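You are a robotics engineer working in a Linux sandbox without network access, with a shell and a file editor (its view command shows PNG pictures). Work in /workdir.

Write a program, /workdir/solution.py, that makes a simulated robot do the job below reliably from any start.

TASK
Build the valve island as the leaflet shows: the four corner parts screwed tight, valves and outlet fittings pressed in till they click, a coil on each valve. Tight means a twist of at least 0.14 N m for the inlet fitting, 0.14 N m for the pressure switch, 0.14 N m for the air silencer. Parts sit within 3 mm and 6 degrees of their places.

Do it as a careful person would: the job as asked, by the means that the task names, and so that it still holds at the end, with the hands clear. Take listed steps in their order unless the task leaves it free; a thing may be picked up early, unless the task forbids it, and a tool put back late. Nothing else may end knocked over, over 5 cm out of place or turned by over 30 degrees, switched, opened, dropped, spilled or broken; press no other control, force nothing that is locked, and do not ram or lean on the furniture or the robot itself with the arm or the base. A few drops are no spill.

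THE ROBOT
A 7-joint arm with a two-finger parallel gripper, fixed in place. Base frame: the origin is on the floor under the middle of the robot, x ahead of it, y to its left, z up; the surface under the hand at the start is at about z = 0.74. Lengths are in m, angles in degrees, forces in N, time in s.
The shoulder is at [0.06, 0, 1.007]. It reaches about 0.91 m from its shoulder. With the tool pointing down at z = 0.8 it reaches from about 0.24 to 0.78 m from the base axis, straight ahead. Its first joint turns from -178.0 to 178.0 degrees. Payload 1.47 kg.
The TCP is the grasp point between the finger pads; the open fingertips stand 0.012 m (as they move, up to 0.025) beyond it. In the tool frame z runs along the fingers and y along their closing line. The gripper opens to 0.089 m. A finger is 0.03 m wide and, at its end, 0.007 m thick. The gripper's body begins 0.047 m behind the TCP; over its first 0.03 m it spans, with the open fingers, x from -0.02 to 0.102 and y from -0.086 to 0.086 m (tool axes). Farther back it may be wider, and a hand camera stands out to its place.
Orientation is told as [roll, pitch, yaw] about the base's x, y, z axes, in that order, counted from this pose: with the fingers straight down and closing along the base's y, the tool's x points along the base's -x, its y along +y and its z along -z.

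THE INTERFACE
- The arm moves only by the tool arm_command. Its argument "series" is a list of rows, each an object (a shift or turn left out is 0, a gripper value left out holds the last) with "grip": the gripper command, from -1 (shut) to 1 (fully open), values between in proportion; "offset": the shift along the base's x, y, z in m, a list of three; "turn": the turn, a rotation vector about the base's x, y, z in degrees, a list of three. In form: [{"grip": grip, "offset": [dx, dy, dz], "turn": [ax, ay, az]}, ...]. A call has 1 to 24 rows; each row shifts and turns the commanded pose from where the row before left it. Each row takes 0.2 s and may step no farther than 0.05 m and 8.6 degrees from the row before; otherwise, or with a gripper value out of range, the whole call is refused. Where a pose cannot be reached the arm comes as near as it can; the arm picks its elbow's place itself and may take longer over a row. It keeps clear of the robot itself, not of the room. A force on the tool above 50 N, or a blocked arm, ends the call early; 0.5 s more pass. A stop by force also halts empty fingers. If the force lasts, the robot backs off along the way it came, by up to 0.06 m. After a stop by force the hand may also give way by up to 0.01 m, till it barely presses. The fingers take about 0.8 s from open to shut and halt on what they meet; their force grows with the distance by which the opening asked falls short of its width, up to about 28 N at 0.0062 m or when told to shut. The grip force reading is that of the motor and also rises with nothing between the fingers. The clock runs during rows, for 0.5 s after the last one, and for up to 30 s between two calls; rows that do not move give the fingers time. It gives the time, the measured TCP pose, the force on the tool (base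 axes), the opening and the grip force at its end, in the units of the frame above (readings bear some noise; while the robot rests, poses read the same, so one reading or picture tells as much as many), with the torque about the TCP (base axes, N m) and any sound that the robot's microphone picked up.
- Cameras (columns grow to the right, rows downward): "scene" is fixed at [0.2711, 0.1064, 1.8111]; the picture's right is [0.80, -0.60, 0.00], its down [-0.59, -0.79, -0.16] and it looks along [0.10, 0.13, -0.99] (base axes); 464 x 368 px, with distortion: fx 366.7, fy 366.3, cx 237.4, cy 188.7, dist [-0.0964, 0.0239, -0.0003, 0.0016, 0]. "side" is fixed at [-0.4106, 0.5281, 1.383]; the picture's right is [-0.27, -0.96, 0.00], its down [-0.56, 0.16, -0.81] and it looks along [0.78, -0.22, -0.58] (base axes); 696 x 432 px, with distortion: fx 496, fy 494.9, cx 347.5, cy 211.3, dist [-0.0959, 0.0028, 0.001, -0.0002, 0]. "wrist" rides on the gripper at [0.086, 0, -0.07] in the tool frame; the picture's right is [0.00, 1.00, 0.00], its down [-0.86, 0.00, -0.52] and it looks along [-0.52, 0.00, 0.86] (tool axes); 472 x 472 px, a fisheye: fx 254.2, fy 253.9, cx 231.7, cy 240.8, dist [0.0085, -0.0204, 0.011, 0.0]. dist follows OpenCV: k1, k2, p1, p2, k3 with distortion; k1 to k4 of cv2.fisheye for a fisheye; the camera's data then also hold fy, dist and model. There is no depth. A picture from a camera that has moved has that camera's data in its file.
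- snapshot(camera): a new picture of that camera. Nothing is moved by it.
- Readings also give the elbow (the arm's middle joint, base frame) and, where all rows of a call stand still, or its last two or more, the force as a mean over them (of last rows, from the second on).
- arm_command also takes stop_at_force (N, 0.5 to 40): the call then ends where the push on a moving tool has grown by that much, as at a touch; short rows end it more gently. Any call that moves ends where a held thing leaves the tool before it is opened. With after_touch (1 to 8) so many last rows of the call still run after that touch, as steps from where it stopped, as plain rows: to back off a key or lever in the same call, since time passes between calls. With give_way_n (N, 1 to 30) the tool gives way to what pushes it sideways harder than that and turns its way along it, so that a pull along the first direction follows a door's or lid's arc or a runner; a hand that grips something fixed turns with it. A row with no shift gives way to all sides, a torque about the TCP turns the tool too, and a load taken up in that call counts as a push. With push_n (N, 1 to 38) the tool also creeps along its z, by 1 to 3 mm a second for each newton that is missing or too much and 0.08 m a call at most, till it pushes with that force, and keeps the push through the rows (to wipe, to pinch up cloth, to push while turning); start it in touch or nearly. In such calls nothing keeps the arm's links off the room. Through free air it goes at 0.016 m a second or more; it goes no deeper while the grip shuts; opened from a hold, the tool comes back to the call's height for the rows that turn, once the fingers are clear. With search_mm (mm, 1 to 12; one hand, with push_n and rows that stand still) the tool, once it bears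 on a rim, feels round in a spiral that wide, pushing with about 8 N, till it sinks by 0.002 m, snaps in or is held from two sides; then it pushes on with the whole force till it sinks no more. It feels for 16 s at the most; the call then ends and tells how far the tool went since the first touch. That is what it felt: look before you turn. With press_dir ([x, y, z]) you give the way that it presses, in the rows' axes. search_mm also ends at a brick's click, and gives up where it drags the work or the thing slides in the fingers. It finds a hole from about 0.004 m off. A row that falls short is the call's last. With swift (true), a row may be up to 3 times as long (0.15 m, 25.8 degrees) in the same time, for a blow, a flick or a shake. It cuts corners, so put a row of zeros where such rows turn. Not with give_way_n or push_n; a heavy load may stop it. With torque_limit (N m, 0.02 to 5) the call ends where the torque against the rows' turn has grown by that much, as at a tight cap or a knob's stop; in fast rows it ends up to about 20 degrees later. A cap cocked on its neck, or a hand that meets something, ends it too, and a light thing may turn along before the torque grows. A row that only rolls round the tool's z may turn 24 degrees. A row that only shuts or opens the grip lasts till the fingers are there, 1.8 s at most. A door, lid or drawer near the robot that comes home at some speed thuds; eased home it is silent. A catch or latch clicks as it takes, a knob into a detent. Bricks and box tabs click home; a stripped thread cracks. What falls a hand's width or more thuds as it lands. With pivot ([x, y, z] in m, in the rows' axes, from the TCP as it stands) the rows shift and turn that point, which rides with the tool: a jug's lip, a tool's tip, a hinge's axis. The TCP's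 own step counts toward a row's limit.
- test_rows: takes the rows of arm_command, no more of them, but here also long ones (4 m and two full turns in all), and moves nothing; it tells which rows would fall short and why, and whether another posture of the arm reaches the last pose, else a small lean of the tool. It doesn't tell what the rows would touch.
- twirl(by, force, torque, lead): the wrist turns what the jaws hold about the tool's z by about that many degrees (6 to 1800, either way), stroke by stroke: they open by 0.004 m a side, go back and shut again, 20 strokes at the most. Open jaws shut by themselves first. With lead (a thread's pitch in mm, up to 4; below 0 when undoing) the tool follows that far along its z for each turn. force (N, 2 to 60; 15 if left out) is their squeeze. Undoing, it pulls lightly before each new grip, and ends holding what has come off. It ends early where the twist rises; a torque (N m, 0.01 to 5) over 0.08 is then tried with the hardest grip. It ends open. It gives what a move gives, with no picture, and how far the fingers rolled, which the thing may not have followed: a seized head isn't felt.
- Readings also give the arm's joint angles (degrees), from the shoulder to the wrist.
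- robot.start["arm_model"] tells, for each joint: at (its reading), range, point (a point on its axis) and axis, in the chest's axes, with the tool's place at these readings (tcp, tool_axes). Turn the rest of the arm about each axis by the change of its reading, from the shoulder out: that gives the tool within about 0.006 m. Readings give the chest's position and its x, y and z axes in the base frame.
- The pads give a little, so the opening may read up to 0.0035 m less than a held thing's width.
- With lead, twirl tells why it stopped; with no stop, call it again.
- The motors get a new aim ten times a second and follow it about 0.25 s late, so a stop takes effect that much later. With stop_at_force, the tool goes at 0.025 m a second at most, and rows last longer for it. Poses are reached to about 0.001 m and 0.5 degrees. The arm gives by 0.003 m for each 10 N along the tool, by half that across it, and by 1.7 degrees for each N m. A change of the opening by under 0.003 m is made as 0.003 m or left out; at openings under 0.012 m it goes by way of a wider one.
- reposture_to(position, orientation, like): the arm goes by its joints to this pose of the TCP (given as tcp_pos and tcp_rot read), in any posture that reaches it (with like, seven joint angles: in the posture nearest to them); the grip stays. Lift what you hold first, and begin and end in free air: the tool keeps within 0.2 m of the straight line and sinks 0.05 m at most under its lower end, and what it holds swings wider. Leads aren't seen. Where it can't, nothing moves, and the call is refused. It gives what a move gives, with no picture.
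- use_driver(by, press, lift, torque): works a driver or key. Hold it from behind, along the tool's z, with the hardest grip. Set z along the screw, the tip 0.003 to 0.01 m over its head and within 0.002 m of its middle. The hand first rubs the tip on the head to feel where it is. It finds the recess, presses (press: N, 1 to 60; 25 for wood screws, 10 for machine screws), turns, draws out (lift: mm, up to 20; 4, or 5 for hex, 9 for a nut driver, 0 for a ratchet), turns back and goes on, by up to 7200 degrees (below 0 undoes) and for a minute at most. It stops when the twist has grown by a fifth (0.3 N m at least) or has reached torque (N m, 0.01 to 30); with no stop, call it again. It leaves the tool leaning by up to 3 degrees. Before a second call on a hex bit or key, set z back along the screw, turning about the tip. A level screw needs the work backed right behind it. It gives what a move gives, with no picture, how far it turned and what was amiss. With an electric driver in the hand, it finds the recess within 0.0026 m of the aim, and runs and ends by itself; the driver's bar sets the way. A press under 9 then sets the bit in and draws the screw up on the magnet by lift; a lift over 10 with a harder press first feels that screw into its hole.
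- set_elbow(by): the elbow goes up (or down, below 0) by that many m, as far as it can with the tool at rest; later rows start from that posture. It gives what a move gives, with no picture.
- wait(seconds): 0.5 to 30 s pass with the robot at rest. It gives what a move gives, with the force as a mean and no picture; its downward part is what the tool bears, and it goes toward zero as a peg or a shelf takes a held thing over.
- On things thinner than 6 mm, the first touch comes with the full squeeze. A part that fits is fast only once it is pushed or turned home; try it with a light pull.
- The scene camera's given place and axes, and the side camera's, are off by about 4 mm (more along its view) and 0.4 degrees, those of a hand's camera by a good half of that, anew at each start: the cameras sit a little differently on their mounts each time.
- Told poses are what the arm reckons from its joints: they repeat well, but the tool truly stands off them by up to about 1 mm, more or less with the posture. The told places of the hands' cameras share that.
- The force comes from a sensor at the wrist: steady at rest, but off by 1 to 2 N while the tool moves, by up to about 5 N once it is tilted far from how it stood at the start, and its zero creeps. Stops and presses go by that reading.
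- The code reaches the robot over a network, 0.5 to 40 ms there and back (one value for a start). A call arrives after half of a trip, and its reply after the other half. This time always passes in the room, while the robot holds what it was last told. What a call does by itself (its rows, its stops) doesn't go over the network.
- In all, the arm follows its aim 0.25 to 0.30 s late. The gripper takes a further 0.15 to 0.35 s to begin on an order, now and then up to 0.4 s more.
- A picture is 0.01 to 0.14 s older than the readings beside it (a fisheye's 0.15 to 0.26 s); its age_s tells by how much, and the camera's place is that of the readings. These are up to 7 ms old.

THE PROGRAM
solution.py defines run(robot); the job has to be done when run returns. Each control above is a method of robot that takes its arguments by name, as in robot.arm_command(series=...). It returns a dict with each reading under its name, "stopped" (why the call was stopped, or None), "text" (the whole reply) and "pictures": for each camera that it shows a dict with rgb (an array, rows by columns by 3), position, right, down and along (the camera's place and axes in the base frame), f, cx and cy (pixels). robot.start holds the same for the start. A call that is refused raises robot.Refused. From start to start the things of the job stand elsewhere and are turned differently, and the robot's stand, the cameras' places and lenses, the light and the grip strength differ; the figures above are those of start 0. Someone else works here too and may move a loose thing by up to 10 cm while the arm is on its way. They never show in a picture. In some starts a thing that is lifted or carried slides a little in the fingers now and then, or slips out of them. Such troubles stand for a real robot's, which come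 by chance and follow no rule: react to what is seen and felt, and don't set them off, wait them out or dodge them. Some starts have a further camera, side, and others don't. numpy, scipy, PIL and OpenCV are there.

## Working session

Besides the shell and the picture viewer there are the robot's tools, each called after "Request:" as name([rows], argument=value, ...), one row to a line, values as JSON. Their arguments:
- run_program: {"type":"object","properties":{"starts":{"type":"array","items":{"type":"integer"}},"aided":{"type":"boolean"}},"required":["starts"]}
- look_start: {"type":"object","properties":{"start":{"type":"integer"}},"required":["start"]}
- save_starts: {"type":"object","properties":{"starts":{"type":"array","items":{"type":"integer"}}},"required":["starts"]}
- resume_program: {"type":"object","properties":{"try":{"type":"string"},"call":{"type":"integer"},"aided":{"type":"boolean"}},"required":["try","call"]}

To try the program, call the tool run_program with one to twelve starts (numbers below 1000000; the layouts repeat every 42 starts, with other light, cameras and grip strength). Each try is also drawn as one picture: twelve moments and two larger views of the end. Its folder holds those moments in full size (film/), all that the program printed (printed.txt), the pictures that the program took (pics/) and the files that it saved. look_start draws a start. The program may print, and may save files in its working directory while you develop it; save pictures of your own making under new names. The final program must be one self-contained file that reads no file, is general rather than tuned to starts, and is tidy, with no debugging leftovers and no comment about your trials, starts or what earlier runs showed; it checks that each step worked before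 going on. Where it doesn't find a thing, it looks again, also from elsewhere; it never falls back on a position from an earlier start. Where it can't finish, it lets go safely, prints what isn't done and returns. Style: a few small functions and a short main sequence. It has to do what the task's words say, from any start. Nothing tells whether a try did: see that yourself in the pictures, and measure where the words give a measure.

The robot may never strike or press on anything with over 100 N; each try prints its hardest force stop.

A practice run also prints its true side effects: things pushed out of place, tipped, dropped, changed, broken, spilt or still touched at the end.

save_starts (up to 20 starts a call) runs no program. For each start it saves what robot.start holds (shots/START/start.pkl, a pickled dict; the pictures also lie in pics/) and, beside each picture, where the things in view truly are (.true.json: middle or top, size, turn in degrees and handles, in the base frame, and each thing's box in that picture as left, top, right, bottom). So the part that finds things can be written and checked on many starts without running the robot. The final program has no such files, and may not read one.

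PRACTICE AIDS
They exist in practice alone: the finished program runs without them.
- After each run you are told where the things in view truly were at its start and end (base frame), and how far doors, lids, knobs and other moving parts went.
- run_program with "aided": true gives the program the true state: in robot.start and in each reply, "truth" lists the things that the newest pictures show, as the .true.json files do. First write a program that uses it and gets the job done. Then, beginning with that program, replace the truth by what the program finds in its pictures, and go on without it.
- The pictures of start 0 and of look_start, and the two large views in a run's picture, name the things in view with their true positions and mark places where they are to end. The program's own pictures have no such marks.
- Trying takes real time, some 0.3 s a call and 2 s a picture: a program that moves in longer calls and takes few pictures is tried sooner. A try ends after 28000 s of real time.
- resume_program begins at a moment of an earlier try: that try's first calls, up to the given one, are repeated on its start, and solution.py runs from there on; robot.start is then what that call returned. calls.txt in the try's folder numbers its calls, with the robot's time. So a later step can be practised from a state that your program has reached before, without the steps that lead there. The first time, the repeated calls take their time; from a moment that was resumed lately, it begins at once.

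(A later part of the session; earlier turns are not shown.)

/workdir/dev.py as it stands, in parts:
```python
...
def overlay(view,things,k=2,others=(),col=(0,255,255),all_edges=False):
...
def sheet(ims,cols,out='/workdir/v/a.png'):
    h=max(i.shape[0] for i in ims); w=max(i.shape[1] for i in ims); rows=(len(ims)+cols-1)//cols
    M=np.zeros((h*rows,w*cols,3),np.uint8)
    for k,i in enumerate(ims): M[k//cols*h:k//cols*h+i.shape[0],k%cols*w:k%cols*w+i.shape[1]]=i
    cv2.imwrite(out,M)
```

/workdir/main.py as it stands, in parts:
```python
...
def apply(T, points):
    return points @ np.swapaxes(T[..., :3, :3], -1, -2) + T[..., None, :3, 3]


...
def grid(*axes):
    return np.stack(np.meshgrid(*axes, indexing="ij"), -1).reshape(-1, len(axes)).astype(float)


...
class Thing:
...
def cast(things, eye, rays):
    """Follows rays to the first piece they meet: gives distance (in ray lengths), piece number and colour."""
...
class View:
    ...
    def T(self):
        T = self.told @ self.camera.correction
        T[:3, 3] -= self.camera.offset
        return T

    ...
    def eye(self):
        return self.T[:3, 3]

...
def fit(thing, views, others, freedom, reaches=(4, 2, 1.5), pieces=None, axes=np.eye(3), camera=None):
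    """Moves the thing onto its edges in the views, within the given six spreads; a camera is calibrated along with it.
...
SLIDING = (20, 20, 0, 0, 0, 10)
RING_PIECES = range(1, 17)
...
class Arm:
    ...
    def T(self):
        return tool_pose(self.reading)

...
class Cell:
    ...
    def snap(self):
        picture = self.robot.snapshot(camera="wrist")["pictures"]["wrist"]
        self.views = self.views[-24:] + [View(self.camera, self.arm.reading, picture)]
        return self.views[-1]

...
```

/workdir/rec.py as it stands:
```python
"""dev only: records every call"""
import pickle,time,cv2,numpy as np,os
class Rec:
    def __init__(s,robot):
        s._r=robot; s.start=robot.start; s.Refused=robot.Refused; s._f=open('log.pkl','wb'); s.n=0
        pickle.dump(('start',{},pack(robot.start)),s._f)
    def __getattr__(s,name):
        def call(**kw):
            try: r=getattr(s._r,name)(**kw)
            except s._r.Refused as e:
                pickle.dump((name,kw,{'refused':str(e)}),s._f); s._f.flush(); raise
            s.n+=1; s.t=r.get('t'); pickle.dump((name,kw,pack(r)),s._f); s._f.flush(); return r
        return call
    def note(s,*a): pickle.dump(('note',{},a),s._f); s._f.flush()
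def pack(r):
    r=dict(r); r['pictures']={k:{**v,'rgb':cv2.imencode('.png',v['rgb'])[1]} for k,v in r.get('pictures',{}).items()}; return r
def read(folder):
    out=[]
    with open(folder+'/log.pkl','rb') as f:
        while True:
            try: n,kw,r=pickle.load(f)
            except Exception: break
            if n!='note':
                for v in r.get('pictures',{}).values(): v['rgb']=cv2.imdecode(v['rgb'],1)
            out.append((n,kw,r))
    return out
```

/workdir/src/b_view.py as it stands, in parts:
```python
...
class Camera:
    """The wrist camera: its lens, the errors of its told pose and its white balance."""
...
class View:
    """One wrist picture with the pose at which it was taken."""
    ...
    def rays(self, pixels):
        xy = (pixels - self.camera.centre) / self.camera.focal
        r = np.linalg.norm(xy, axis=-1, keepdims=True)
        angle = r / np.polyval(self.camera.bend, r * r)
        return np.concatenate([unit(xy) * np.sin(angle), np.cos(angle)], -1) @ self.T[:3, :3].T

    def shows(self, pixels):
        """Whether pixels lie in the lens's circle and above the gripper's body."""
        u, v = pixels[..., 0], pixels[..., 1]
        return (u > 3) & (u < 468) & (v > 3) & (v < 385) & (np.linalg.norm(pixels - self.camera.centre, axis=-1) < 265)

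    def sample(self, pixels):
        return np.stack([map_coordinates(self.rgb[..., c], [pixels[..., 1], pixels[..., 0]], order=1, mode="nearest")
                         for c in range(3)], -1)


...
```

Request:
run_program(starts=[0,1,5,7], aided=true)

```text
start 0: the program ran to its end; ended at 75 s after 44 calls; force stops 0; side effects: none; picture: runs/012_start0/film.png
truly, at the start (base frame, m): valve manifold middle [0.379, 0.348, 0.753], turned -148.0 degrees; solenoid coil middle [0.071, 0.52, 0.767], turned 82.0 degrees; solenoid coil middle [0.225, 0.526, 0.767], turned -1.0 degrees; solenoid coil middle [0.128, 0.465, 0.767], turned 120.0 degrees; solenoid coil middle [0.183, 0.433, 0.767], turned -171.0 degrees; air valve middle [0.171, 0.68, 0.781], turned -45.0 degrees; outlet fitting middle [0.493, 0.153, 0.761], turned -45.0 degrees; outlet fitting middle [0.554, 0.0, 0.747], turned 67.0 degrees; air valve middle [0.337, 0.501, 0.774], turned -34.0 degrees; outlet fitting middle [0.535, 0.111, 0.761], turned -45.0 degrees; outlet fitting middle [0.532, 0.27, 0.747], turned 45.0 degrees; air valve middle [0.214, 0.638, 0.781], turned -45.0 degrees; outlet fitting middle [0.578, 0.068, 0.761], turned -45.0 degrees; outlet fitting middle [0.468, 0.087, 0.747], turned 115.0 degrees; air valve middle [0.299, 0.553, 0.781], turned -45.0 degrees; outlet fitting middle [0.62, 0.026, 0.761], turned -45.0 degrees
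truly, at the end (base frame, m): valve manifold middle [0.379, 0.348, 0.753], turned -148.0 degrees; solenoid coil middle [0.071, 0.52, 0.767], turned 82.0 degrees; solenoid coil middle [0.225, 0.526, 0.767], turned -1.0 degrees; solenoid coil middle [0.128, 0.465, 0.767], turned 120.0 degrees; solenoid coil middle [0.183, 0.433, 0.767], turned -171.0 degrees; air valve middle [0.171, 0.68, 0.781], turned -45.0 degrees; outlet fitting middle [0.493, 0.153, 0.761], turned -45.0 degrees; outlet fitting middle [0.554, 0.0, 0.747], turned 67.0 degrees; air valve middle [0.337, 0.501, 0.774], turned -34.0 degrees; outlet fitting middle [0.535, 0.111, 0.761], turned -45.0 degrees; outlet fitting middle [0.532, 0.27, 0.747], turned 45.0 degrees; air valve middle [0.214, 0.638, 0.781], turned -45.0 degrees; outlet fitting middle [0.578, 0.068, 0.761], turned -45.0 degrees; outlet fitting middle [0.468, 0.087, 0.747], turned 115.0 degrees; air valve middle [0.299, 0.553, 0.781], turned -45.0 degrees; outlet fitting middle [0.62, 0.026, 0.761], turned -45.0 degrees
t None M [378.8 347.9 767. ] corr [0.49 0.29 0.44] [-0.07  0.22 -0.18] 8
t None real 75

start 1: the program ran to its end; ended at 94 s after 53 calls; force stops 0; side effects: none; picture: runs/012_start1/film.png
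truly, at the start (base frame, m): valve manifold middle [0.436, 0.002, 0.753], turned 29.0 degrees; solenoid coil middle [0.432, 0.362, 0.767], turned 62.0 degrees; solenoid coil middle [0.431, 0.269, 0.767], turned 132.0 degrees; solenoid coil middle [0.355, 0.253, 0.767], turned -21.0 degrees; solenoid coil middle [0.325, 0.412, 0.767], turned 6.0 degrees; air valve middle [0.507, 0.41, 0.781], turned -88.0 degrees; outlet fitting middle [0.355, -0.206, 0.761], turned -89.0 degrees; outlet fitting middle [0.415, -0.205, 0.761], turned -89.0 degrees; air valve middle [0.512, 0.29, 0.781], turned -88.0 degrees; outlet fitting middle [0.355, -0.266, 0.761], turned -89.0 degrees; outlet fitting middle [0.415, -0.265, 0.761], turned -89.0 degrees; air valve middle [0.384, 0.154, 0.774], turned -15.0 degrees; outlet fitting middle [0.291, -0.333, 0.747], turned 175.0 degrees; outlet fitting middle [0.416, -0.325, 0.761], turned -89.0 degrees; air valve middle [0.421, 0.132, 0.751], turned 57.0 degrees; outlet fitting middle [0.298, -0.386, 0.747], turned -82.0 degrees
truly, at the end (base frame, m): valve manifold middle [0.436, 0.002, 0.753], turned 29.0 degrees; solenoid coil middle [0.432, 0.362, 0.767], turned 62.0 degrees; solenoid coil middle [0.431, 0.269, 0.767], turned 132.0 degrees; solenoid coil middle [0.355, 0.253, 0.767], turned -21.0 degrees; solenoid coil middle [0.325, 0.412, 0.767], turned 6.0 degrees; air valve middle [0.507, 0.41, 0.781], turned -88.0 degrees; outlet fitting middle [0.355, -0.206, 0.761], turned -89.0 degrees; outlet fitting middle [0.415, -0.205, 0.761], turned -89.0 degrees; air valve middle [0.512, 0.29, 0.781], turned -88.0 degrees; outlet fitting middle [0.355, -0.266, 0.761], turned -89.0 degrees; outlet fitting middle [0.415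, -0.265, 0.761], turned -89.0 degrees; air valve middle [0.384, 0.154, 0.774], turned -15.0 degrees; outlet fitting middle [0.291, -0.333, 0.747], turned 175.0 degrees; outlet fitting middle [0.416, -0.325, 0.761], turned -89.0 degrees; air valve middle [0.421, 0.132, 0.751], turned 57.0 degrees; outlet fitting middle [0.298, -0.386, 0.747], turned -82.0 degrees
t None M [435.7   2.3 767. ] corr [-0.32  0.67 -0.01] [-0.11  0.14 -0.07] 8
t None real 90

start 5: the program ran to its end; ended at 95 s after 52 calls; force stops 0; side effects: none; picture: runs/012_start5/film.png
truly, at the start (base frame, m): valve manifold middle [0.41, 0.375, 0.753], turned -46.0 degrees; solenoid coil middle [0.11, 0.429, 0.767], turned -89.0 degrees; solenoid coil middle [-0.004, 0.485, 0.751], turned 133.0 degrees; solenoid coil middle [0.12, 0.518, 0.767], turned 148.0 degrees; solenoid coil middle [0.207, 0.347, 0.751], turned 134.0 degrees; air valve middle [0.136, 0.645, 0.781], turned -45.0 degrees; outlet fitting middle [0.408, 0.064, 0.747], turned -172.0 degrees; outlet fitting middle [0.497, 0.155, 0.761], turned -44.0 degrees; air valve middle [0.221, 0.56, 0.781], turned -45.0 degrees; outlet fitting middle [0.505, 0.246, 0.747], turned 64.0 degrees; outlet fitting middle [0.54, 0.113, 0.761], turned -44.0 degrees; air valve middle [0.178, 0.602, 0.781], turned -45.0 degrees; outlet fitting middle [0.541, 0.028, 0.761], turned -44.0 degrees; outlet fitting middle [0.583, 0.071, 0.761], turned -44.0 degrees; air valve middle [0.263, 0.518, 0.781], turned -45.0 degrees; outlet fitting middle [0.519, -0.043, 0.747], turned -84.0 degrees
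truly, at the end (base frame, m): valve manifold middle [0.41, 0.375, 0.753], turned -46.0 degrees; solenoid coil middle [0.11, 0.429, 0.767], turned -89.0 degrees; solenoid coil middle [-0.004, 0.485, 0.751], turned 133.0 degrees; solenoid coil middle [0.12, 0.518, 0.767], turned 148.0 degrees; solenoid coil middle [0.207, 0.347, 0.751], turned 134.0 degrees; air valve middle [0.136, 0.645, 0.781], turned -45.0 degrees; outlet fitting middle [0.408, 0.064, 0.747], turned -172.0 degrees; outlet fitting middle [0.497, 0.155, 0.761], turned -44.0 degrees; air valve middle [0.221, 0.56, 0.781], turned -45.0 degrees; outlet fitting middle [0.505, 0.246, 0.747], turned 64.0 degrees; outlet fitting middle [0.54, 0.113, 0.761], turned -44.0 degrees; air valve middle [0.178, 0.602, 0.781], turned -45.0 degrees; outlet fitting middle [0.541, 0.028, 0.761], turned -44.0 degrees; outlet fitting middle [0.583, 0.071, 0.761], turned -44.0 degrees; air valve middle [0.263, 0.518, 0.781], turned -45.0 degrees; outlet fitting middle [0.519, -0.043, 0.747], turned -84.0 degrees
t None M [410.6 375.2 767. ] corr [-1.49 -2.09  2.77] [-0.13  0.31  0.25] 8
t None real 90

start 7: the program ran to its end; ended at 91 s after 52 calls; force stops 0; side effects: none; picture: runs/012_start7/film.png
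truly, at the start (base frame, m): valve manifold middle [0.372, 0.444, 0.753], turned 36.0 degrees; solenoid coil middle [0.07, 0.631, 0.767], turned 24.0 degrees; solenoid coil middle [0.371, 0.661, 0.751], turned 107.0 degrees; solenoid coil middle [0.109, 0.492, 0.751], turned 26.0 degrees; solenoid coil middle [0.198, 0.609, 0.767], turned 170.0 degrees; air valve middle [0.136, 0.786, 0.781], turned -45.0 degrees; outlet fitting middle [0.458, 0.259, 0.761], turned -45.0 degrees; outlet fitting middle [0.5, 0.302, 0.761], turned -45.0 degrees; air valve middle [0.289, 0.584, 0.751], turned 55.0 degrees; outlet fitting middle [0.5, 0.217, 0.761], turned -45.0 degrees; outlet fitting middle [0.542, 0.259, 0.761], turned -45.0 degrees; air valve middle [0.178, 0.744, 0.781], turned -45.0 degrees; outlet fitting middle [0.542, 0.175, 0.761], turned -45.0 degrees; outlet fitting middle [0.539, 0.083, 0.747], turned -57.0 degrees; air valve middle [0.183, 0.476, 0.753], turned -66.0 degrees; outlet fitting middle [0.496, 0.126, 0.747], turned 4.0 degrees
truly, at the end (base frame, m): valve manifold middle [0.372, 0.444, 0.753], turned 36.0 degrees; solenoid coil middle [0.07, 0.631, 0.767], turned 24.0 degrees; solenoid coil middle [0.371, 0.661, 0.751], turned 107.0 degrees; solenoid coil middle [0.109, 0.492, 0.751], turned 26.0 degrees; solenoid coil middle [0.198, 0.609, 0.767], turned 170.0 degrees; air valve middle [0.136, 0.786, 0.781], turned -45.0 degrees; outlet fitting middle [0.458, 0.259, 0.761], turned -45.0 degrees; outlet fitting middle [0.5, 0.302, 0.761], turned -45.0 degrees; air valve middle [0.289, 0.584, 0.751], turned 55.0 degrees; outlet fitting middle [0.5, 0.217, 0.761], turned -45.0 degrees; outlet fitting middle [0.542, 0.259, 0.761], turned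 -45.0 degrees; air valve middle [0.178, 0.744, 0.781], turned -45.0 degrees; outlet fitting middle [0.542, 0.175, 0.761], turned -45.0 degrees; outlet fitting middle [0.539, 0.083, 0.747], turned -57.0 degrees; air valve middle [0.183, 0.476, 0.753], turned -66.0 degrees; outlet fitting middle [0.496, 0.126, 0.747], turned 4.0 degrees
t None M [372.6 444.6 767. ] corr [ 0.14 -1.12  2.84] [-0.13  0.2   0.01] 8
t None real 90
```

```bash
cd /workdir; cat >> dev.py <<'E'
from rec import read
def replay_views(folder):
    L=read(folder); cam=Camera(L[0][2]['pictures']['wrist']); V=[]; last=L[0][2]; notes=[]
    for n,kw,r in L[1:]:
        if n=='note': notes.append((len(V),r))
        elif n=='snapshot': V.append(View(cam,last,r['pictures']['wrist']))
        elif 'tcp_pos' in r: last=r
    F=[r for k,r in notes if r[0]=='furniture'][0]; cam.correction=F[3]
    return cam,V,[Thing(k,T) for k,T in F[1]],F[2],L
E
cat > t5.py <<'E'
from dev import *
ims=[]
for s in (0,5,7):
    cam,V,F,frame,L=replay_views(f'runs/012_start{s}')
    ims+=[overlay(v,F,1,col=(0,0,255)) for v in V[8:13]]
    M=F[0]
    out=[]
    for v in V[:8]:
        m=Thing('manifold',M.T); q=fit(m,[v],F[1:],SLIDING,(2,1.5),RING_PIECES); out.append((*(m.T-M.T)[:2,3].round(2).tolist(),round(q,2)))
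    print(s,out)
print([ (n,list(r)) for n,kw,r in L if n=='snapshot'][0])
sheet([cv2.resize(i,None,fx=.8,fy=.8,interpolation=cv2.INTER_AREA) for i in ims],5)
E
python3 t5.py
```

```text
0 [(-0.05, -0.16, 0.48), (-1.4, 2.46, 0.23), (0.29, -0.1, 0.43), (-0.12, 0.14, 0.48), (0.17, 1.09, 0.47), (-0.14, 0.17, 0.95), (0.14, 0.05, 0.96), (-0.04, -0.17, 0.91)]
5 [(0.1, 0.04, 0.58), (-0.45, -0.22, 0.29), (0.63, -0.46, 0.42), (-0.47, 0.18, 0.65), (-0.03, -0.09, 0.82), (-0.24, 0.01, 0.92), (0.14, 0.19, 0.93), (0.13, -0.22, 0.89)]
7 [(0.15, 0.01, 0.6), (-0.81, 0.62, 0.34), (0.08, 0.03, 0.43), (0.22, -0.02, 0.65), (0.0, 0.0, 0.0), (-0.23, 0.29, 0.89), (0.16, 0.03, 0.95), (-0.06, -0.17, 0.93)]
('snapshot', ['stopped', 'text', 'taken', 'truth', 'pictures'])
```

View /workdir/v/a.png

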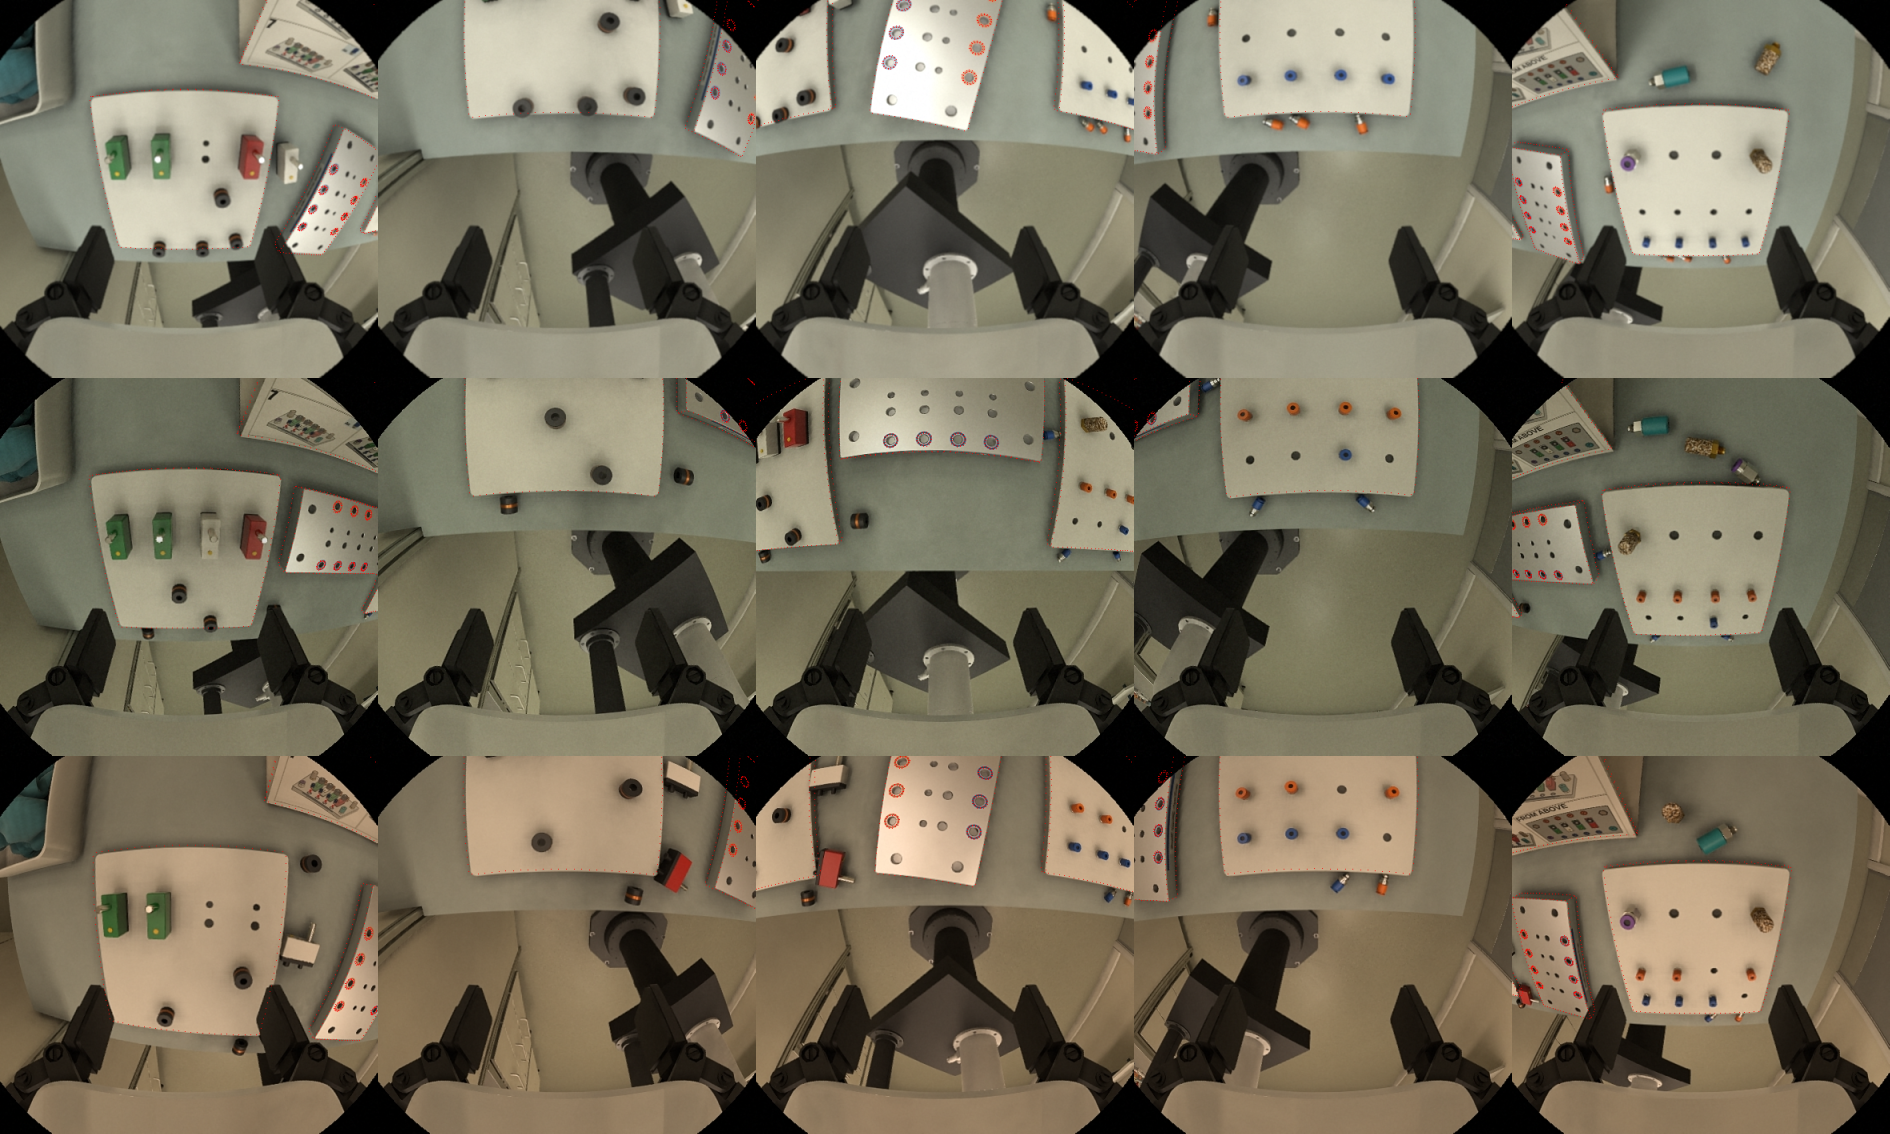

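```bash
cd /workdir; cat > t6.py <<'E'
from dev import *
px=grid(np.arange(4,470,6),np.arange(4,270,6))
for s in (0,1,5,7):
    cam,V,F,frame,L=replay_views(f'runs/012_start{s}')
    out=[]
    for v in V:
        ok=v.shows(px); d,h,c=cast([*F[2:4],F[0],F[1]],v.eye,v.rays(px)); col=v.sample(px)
        P=v.eye+v.rays(px)*((740-v.eye[2])/v.rays(px)[:,2:]); q=apply(np.linalg.inv(frame),P)
        tray=ok&(h>=0)&(h<2); tab=ok&(h<0)&(q[:,1]>-160)&(q[:,1]<300)&(q[:,0]>-150)&(q[:,0]<750)
        if tray.sum()>50: w=np.median(col[tray],0); out.append(np.r_[w,np.median(col[tab],0)/w,np.median(v.raw[420:450,200:260].reshape(-1,3),0)/180/w])
    out=np.array(out); print(s,'G',out[:,1].round(2)); print('  r/g',(out[:,0]/out[:,1]).mean().round(3),(out[:,0]/out[:,1]).std().round(3),'b/g',(out[:,2]/out[:,1]).mean().round(3),(out[:,2]/out[:,1]).std().round(3),'table',out[:,3:6].mean(0).round(2),out[:,3:6].std(0).round(2),'body',out[:,6:].mean(0).round(2),out[:,6:].std(0).round(2))
    for use in (V[5:8],V[5:8]+V[10:11],V[:8]):
        cam.correction=np.eye(4); M=Thing('manifold',F[0].T)
        for pieces, reaches in (([0], (6, 3)), (RING_PIECES, (4, 2, 1.5, 1.5))): fit(M,use,F[1:],SLIDING,reaches,pieces,camera=cam)
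        c=cam.correction; out=[]
        for v in V[5:8]+V[10:11]+V[2:4]:
            m=Thing('manifold',M.T); q=fit(m,[v],F[1:],(20,20,20,0,0,10),(2,1.5),RING_PIECES); out.append((m.T-M.T)[:3,3].round(2).tolist())
        print('   ',c[:3,3].round(2),Rotation.from_matrix(c[:3,:3]).as_rotvec(degrees=True).round(2),M.T[:2,3].round(1),out)
E
python3 t6.py
```

```text
0 G [1.11 1.09 1.05 1.11 1.08 0.89 1.08 0.99 1.06 1.12 1.15 1.15 1.17 1.03
 1.09 1.04 1.14 1.08 1.07 1.02 1.12]
  r/g 1.021 0.002 b/g 0.897 0.002 table [0.66 0.69 0.69] [0.05 0.05 0.05] body [0.75 0.75 0.73] [0.06 0.06 0.07]
    [0.72 0.71 0.68] [0.08 0.04 0.02] [378.8 347.9] [[-0.12, 0.14, 0.14], [0.14, 0.07, 0.09], [-0.02, -0.17, -0.15], [0.19, -0.37, -0.18], [1.53, -0.03, -0.76], [0.48, -0.26, 0.7]]
    [0.71 0.82 0.72] [ 0.12  0.14 -0.17] [378.8 347.9] [[-0.12, 0.14, 0.14], [0.15, 0.08, 0.1], [-0.03, -0.17, -0.13], [-0.03, -0.07, -0.11], [0.94, -0.29, -0.94], [0.57, -0.06, 0.85]]
    [0.49 0.29 0.44] [-0.07  0.22 -0.18] [378.8 347.9] [[-0.13, 0.16, 0.17], [0.14, 0.05, 0.1], [-0.04, -0.16, -0.16], [-0.19, -0.26, -0.32], [0.26, -0.02, -0.16], [-0.17, 0.07, 0.84]]
1 G [0.97 1.05 1.02 0.97 1.12 0.89 1.08 0.99 0.91 0.98 1.01 1.04 0.99 1.01
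 1.01 0.99 1.05 1.01 0.88 0.95 0.94 0.98 0.92 0.98]
  r/g 0.986 0.002 b/g 0.876 0.002 table [0.61 0.64 0.64] [0.05 0.06 0.06] body [0.74 0.74 0.72] [0.06 0.06 0.06]
    [-0.16  1.13  0.17] [0.04 0.03 0.04] [435.7   2.3] [[-0.09, 0.31, 0.34], [0.22, -0.04, 0.06], [-0.19, -0.19, -0.2], [0.11, -0.07, 0.31], [0.9, -1.0, 0.48], [0.02, -0.62, 1.15]]
    [-0.27  0.91  0.1 ] [-0.03  0.1  -0.03] [435.7   2.3] [[-0.1, 0.29, 0.32], [0.22, -0.05, 0.04], [-0.19, -0.21, -0.22], [0.02, 0.05, 0.15], [0.63, -0.74, 0.49], [-0.08, -0.48, 1.13]]
    [-0.33  0.67 -0.01] [-0.1   0.14 -0.07] [435.7   2.3] [[-0.09, 0.33, 0.31], [0.22, -0.04, 0.04], [-0.18, -0.2, -0.24], [-0.09, 0.14, -0.0], [0.48, -0.32, 0.48], [-0.18, -0.2, 1.07]]
5 G [0.89 0.95 0.88 0.89 0.88 0.88 0.87 0.87 0.77 0.94 0.88 0.85 0.87 0.85
 0.82 0.93 0.91 0.86 0.82 0.77 0.75 0.93 0.91 0.82 0.88]
  r/g 1.036 0.002 b/g 0.837 0.003 table [0.63 0.67 0.67] [0.04 0.04 0.05] body [0.78 0.78 0.76] [0.07 0.07 0.07]
    [-0.87 -1.91  2.91] [-0.06  0.18  0.09] [410.6 375.2] [[-0.26, 0.03, -0.12], [0.14, 0.22, 0.11], [0.14, -0.24, 0.14], [-0.07, 0.89, 0.32], [1.27, -1.39, 1.74], [-0.09, 0.65, 0.35]]
    [-1.   -2.66  2.63] [-0.31  0.07  0.4 ] [410.6 375.2] [[-0.29, 0.04, -0.12], [0.1, 0.15, 0.1], [0.14, -0.24, 0.04], [0.09, 0.13, 0.01], [1.8, -0.84, 2.74], [-0.81, 0.39, 0.36]]
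    [-1.49 -2.09  2.77] [-0.13  0.31  0.25] [410.6 375.2] [[-0.25, 0.01, -0.0], [0.16, 0.22, 0.15], [0.12, -0.21, 0.16], [0.17, 0.57, 0.28], [0.92, -1.65, 2.23], [-0.57, 0.13, 0.62]]
7 G [0.9  0.9  0.89 0.94 1.01 0.88 0.87 0.84 0.86 0.91 0.87 0.95 0.88 0.92
 0.82 0.87 0.96 0.76 0.85 0.84 0.8  0.87 0.84 0.97]
  r/g 1.166 0.003 b/g 0.807 0.003 table [0.62 0.65 0.64] [0.04 0.05 0.06] body [0.75 0.74 0.72] [0.05 0.05 0.05]
    [ 0.63 -0.91  2.91] [-0.06  0.03  0.02] [372.6 444.6] [[-0.16, 0.21, 0.69], [0.17, 0.04, -0.04], [-0.03, -0.18, -0.23], [0.16, 0.44, 0.24], [1.28, -0.67, 1.44], [0.81, 0.16, 0.28]]
    [ 0.11 -1.48  2.66] [-0.25  0.17  0.08] [372.6 444.6] [[-0.18, 0.24, 0.72], [0.14, 0.0, -0.01], [-0.05, -0.18, -0.29], [0.08, 0.09, -0.1], [0.33, -0.71, 2.2], [-0.04, -0.04, -0.43]]
    [ 0.14 -1.12  2.84] [-0.13  0.2   0.01] [372.6 444.6] [[-0.17, 0.23, 0.69], [0.15, 0.02, -0.06], [-0.05, -0.18, -0.3], [0.11, 0.33, 0.07], [0.37, -0.88, 1.41], [0.25, -0.01, -0.12]]
```

```bash
cd /workdir && ls && cat build.sh && wc -l src/*.py && cat src/a_geo.py
```

```text
__pycache__
build.sh
cal.py
crop.py
dev.py
geo.py
lst.py
main.py
mo.py
mont.py
pics
pp.sh
rec.py
runs
shots
solution.py
src
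st.py
start0
t1.py
t2.py
t3.py
t4.py
t5.py
t6.py
tri.py
v
#!/bin/sh
cd /workdir; cat src/[a-z]_*.py > main.py
  200 src/a_geo.py
  214 src/b_view.py
  171 src/d_arm.py
  113 src/e_world.py
  698 total
"""Builds the valve island from wrist-camera pictures. Lengths are in mm, angles in degrees."""
from functools import cached_property, lru_cache

import cv2
import numpy as np
from scipy.ndimage import map_coordinates
from scipy.optimize import least_squares
from scipy.spatial.transform import Rotation

# ---------------------------------------------------------------- geometry

X, Y, Z = np.eye(3)
FINGERS_DOWN = np.diag([-1.0, 1.0, -1.0])


def unit(v):
    return v / (np.linalg.norm(v, axis=-1, keepdims=True) + 1e-12)


def turn(vector):
    """Rotation matrices from rotation vectors in degrees."""
    vector = np.asarray(vector, float)
    flat = Rotation.from_rotvec(vector.reshape(-1, 3), degrees=True).as_matrix()
    return flat.reshape(vector.shape + (3,))


def about(axis, angle):
    return turn(np.multiply.outer(angle, axis))


def swing(a, b):
    """The shortest rotation that takes direction a to direction b."""
    axis = np.cross(a, b) + 1e-9 * np.cross(a, [0.6, 0.8, 0])
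    angle = np.degrees(np.arccos(np.clip(np.sum(a * b, -1, keepdims=True), -1, 1)))
    return turn(axis / (np.linalg.norm(axis, axis=-1, keepdims=True) + 1e-30) * angle)


def pose(p=(0, 0, 0), R=np.eye(3)):
    p = np.asarray(p, float)
    T = np.zeros(np.broadcast_shapes(p.shape[:-1], R.shape[:-2]) + (4, 4))
    T[..., :3, :3], T[..., :3, 3], T[..., 3, 3] = R, p, 1
    return T


def apply(T, points):
    return points @ np.swapaxes(T[..., :3, :3], -1, -2) + T[..., None, :3, 3]


def spot(T, point):
    return T[..., :3, :3] @ np.asarray(point, float) + T[..., :3, 3]


def grid(*axes):
    return np.stack(np.meshgrid(*axes, indexing="ij"), -1).reshape(-1, len(axes)).astype(float)


def spread(half, step):
    """Evenly spaced values that fill the range from -half to half."""
    n = max(1, round(2 * half / step))
    return ((np.arange(n) + 0.5) / n * 2 - 1) * half


def directions(n):
    z, angle = spread(1, 2 / n), np.arange(n) * 2.39996
    return np.c_[np.sqrt(1 - z * z) * np.cos(angle), np.sqrt(1 - z * z) * np.sin(angle), z]


# ---------------------------------------------------------------- shapes

# Colours as fractions of a tray's white.
COLOURS = {
    "table": (0.58, 0.64, 0.66), "white": (1.0, 1.0, 1.0), "plate": (1.0, 1.0, 1.06), "steel": (0.7, 0.68, 0.66),
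    "black": (0.2, 0.2, 0.2), "orange": (0.95, 0.42, 0.17), "blue": (0.16, 0.3, 0.68), "green": (0.2, 0.48, 0.22),
    "red": (0.72, 0.2, 0.2), "teal": (0.2, 0.56, 0.6), "purple": (0.45, 0.22, 0.64), "yellow": (1.0, 0.8, 0.25),
    "brass": (0.62, 0.44, 0.14), "bronze": (0.66, 0.5, 0.36), "copper": (0.72, 0.38, 0.15), "hand": (0.1, 0.1, 0.1),
}
NAMES = list(COLOURS)
PALETTE = np.array(list(COLOURS.values()))


class Shape:
    """Rods and blocks along z. A piece is (colour, z0, z1, radius or half sides[, x, y])."""

    def __init__(self, *pieces, step=2.0):
        pieces = [(*piece, 0, 0)[:6] for piece in pieces]
        self.step = step
        self.colour = np.array([NAMES.index(p[0]) for p in pieces])
        self.round = np.array([np.isscalar(p[3]) for p in pieces])
        self.centre = np.array([(x, y, (z0 + z1) / 2) for _, z0, z1, _, x, y in pieces], float)
        self.half = np.array([(*np.broadcast_to(size, 2), (z1 - z0) / 2) for _, z0, z1, size, _, _ in pieces], float)

    def rim(self, k, step):
        """Points and outward normals round the cross-section of a piece."""
        a, b, _ = self.half[k]
        if self.round[k]:
            normals = about(Z, spread(180, min(24, np.degrees(step / a)))) @ X
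            return a * normals, normals
        ends, sides = grid(spread(a, step), [-b, b], [0]), grid([-a, a], spread(b, step), [0])
        return np.vstack([ends, sides]), np.vstack([np.sign(ends) * Y, np.sign(sides) * X])

    @cached_property
    def hull(self):
        """Points all over the outside, for collision checks."""
        found = []
        for k, (centre, (a, b, c)) in enumerate(zip(self.centre, self.half)):
            step = max(self.step, min(a, b, c) / 1.5)
            rim, heights = self.rim(k, step)[0], np.linspace(-c, c, int(2 * c / step) + 2)
            if not self.round[k]:
                rim = np.vstack([rim, grid([-a, a], [-b, b], [0])])
            found += [centre + rim + z * Z for z in heights] + [centre + rim / 2 + z * Z for z in (-c, c)]
        return np.vstack(found)

    def edges(self, eye):
        """Points, tangents and piece numbers of all lines that may show as edges from the eye."""
        found = []
        for k, (centre, (a, b, c)) in enumerate(zip(self.centre, self.half)):
            points, normals = self.rim(k, self.step)
            found += [(centre + points + z * Z, np.cross(Z, normals), k) for z in ([c] if c < 0.5 else [-c, c])]
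            if c >= 1:
                ray = eye - centre
                angle = np.arctan2(ray[1], ray[0]) + np.arccos(min(1, a / (np.hypot(*ray[:2]) + 1e-9))) * np.array([-1, 1])
                corners = a * np.c_[np.cos(angle), np.sin(angle), [0, 0]] if self.round[k] else grid([-a, a], [-b, b], [0])
                points = (corners[:, None] + np.outer(spread(c, self.step), Z)).reshape(-1, 3)
                found.append((centre + points, 0 * points + Z, k))
        return (np.vstack([f[0] for f in found]), np.vstack([f[1] for f in found]),
                np.concatenate([np.full(len(f[0]), f[2]) for f in found]))


class Thing:
    def __init__(self, kind, T, shape=None):
        self.kind, self.T, self.shape = kind, T, shape or SHAPES[kind]


def cast(things, eye, rays):
    """Follows rays to the first piece they meet: gives distance (in ray lengths), piece number and colour."""
    R = np.concatenate([np.repeat(t.T[None, :3, :3], len(t.shape.half), 0) for t in things])
    centre = np.concatenate([apply(t.T, t.shape.centre) for t in things]) - eye
    half, rod, colour = (np.concatenate([getattr(t.shape, name) for t in things]) for name in ("half", "round", "colour"))
    middle = unit(rays.mean(0))
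    cone = np.arccos(np.clip(unit(rays) @ middle, -1, 1)).max()
    size = np.linalg.norm(half, axis=1) / np.linalg.norm(centre, axis=1)
    near = np.flatnonzero((np.arccos(unit(centre) @ middle) < cone + np.arcsin(np.minimum(size, 1))) | (size > 1))
    near = np.union1d(near, [0])
    o, d, half = -(centre[near, None] @ R[near]), rays @ R[near] + 1e-9, half[near, None]
    enter, leave = -o / d - np.abs(half / d), -o / d + np.abs(half / d)
    a, b = d[..., 0] ** 2 + d[..., 1] ** 2, o[..., 0] * d[..., 0] + o[..., 1] * d[..., 1]
    square = b * b - a * (o[..., 0] ** 2 + o[..., 1] ** 2 - half[..., 0] ** 2)
    root = np.sign(square) * np.sqrt(np.abs(square))
    enter = np.maximum(enter[..., 2], np.where(rod[near, None], (-b - root) / a, enter[..., :2].max(-1)))
    leave = np.minimum(leave[..., 2], np.where(rod[near, None], (-b + root) / a, leave[..., :2].min(-1)))
    depth = np.where((enter < leave) & (enter > 0), enter, np.inf)
    first, depth = near[depth.argmin(0)], depth.min(0)
    return depth, np.where(depth < np.inf, first, -1), np.where(depth < np.inf, colour[first], 0)


def fitting(colour):
    return Shape(("steel", 0, 9, 5), ("steel", 9, 14, 7), (colour, 14, 29.3, 7))


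def valve(colour):
    return Shape(("black", 0, 9, 3.5, 0, 12), ("black", 0, 9, 5, 0, -12), ("black", 9, 15.5, (11, 27)),
                 (colour, 15.5, 42.5, (11, 27)), ("steel", 42.5, 69, 4, 0, 12), ("yellow", 42.5, 43.4, 3, 0, -15), step=2.5)


STATIONS = (-63, -21, 21, 63)
RINGS = [(colour, x, y) for colour, y in (("orange", 52), ("blue", -52)) for x in STATIONS]
SHAPES = {
    "silencer": Shape(("brass", 0, 10, 5), ("brass", 10, 19, 12), ("bronze", 19, 51, 10.7)),
    "inlet": Shape(("steel", 0, 10, 5), ("steel", 10, 22, 12), ("steel", 22, 36, 9), ("purple", 36, 40, 10.4)),
    "switch": Shape(("steel", 0, 10, 5), ("steel", 10, 21, 12), ("teal", 21, 53, 12)),
    "orange fitting": fitting("orange"), "blue fitting": fitting("blue"),
    "green valve": valve("green"), "white valve": valve("white"), "red valve": valve("red"),
    "coil": Shape(("black", 0, 8.7, 11), ("copper", 8.7, 13.3, 11), ("black", 13.3, 22, 11)),
    "manifold": Shape(("plate", -27, 0, (135, 68)), *[(colour, 0, 0.02, 9.6, x, y) for colour, x, y in RINGS],
                      *[("plate", 0, 0.04, 7.8, x, y) for _, x, y in RINGS], step=8),
    "tray": Shape(("white", -16, 0, (130, 140)), step=10),
    "leaflet": Shape(("white", -3, 0, (210, 148.5), 0, 148.5), step=10),
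}
TABLE = 740.0
RESTING = {"manifold": pose([0, 0, TABLE + 27]), "tray": pose([0, 0, TABLE + 16]),
           "leaflet": pose([0, 0, TABLE + 4], about(X, 60))}


def fingertip(width):
    """How far the fingertips stand beyond the TCP."""
    return np.sqrt(55.0 ** 2 - (width / 2 - 8.9) ** 2) - 30


@lru_cache(None)
def hand(width, whole=True):
    """The fingers in tool axes; the whole hand also has the gripper's body and the camera."""
    tip, inner = fingertip(width), width / 2
    finger = [(tip - 40, tip, 16, 0, 7), (tip - 40, tip - 11, 9, 7, 13), (tip - 47, tip - 34, 16, 0, 22),
              (tip - 57, tip - 47, 18, -4, 38), (-70, tip - 57, 18, -inner, min(53, 88 - inner))]
    fingers = [("hand", z0, z1, (half, (y1 - y0) / 2), 0, side * (inner + (y0 + y1) / 2))
               for z0, z1, half, y0, y1 in finger for side in (-1, 1)]
    body = [("hand", -100, -47, (28, 52), 5, 0), ("hand", -150, -100, (37, 52)), ("hand", -250, -150, 42),
            ("hand", -117, -76, (16, 22), -43, 0), ("hand", -125, -75, (22, 10), 52, 0), ("hand", -88, -48, (18, 17), 86, 0)]
    return Shape(*fingers, *(body if whole else []), step=3)
```

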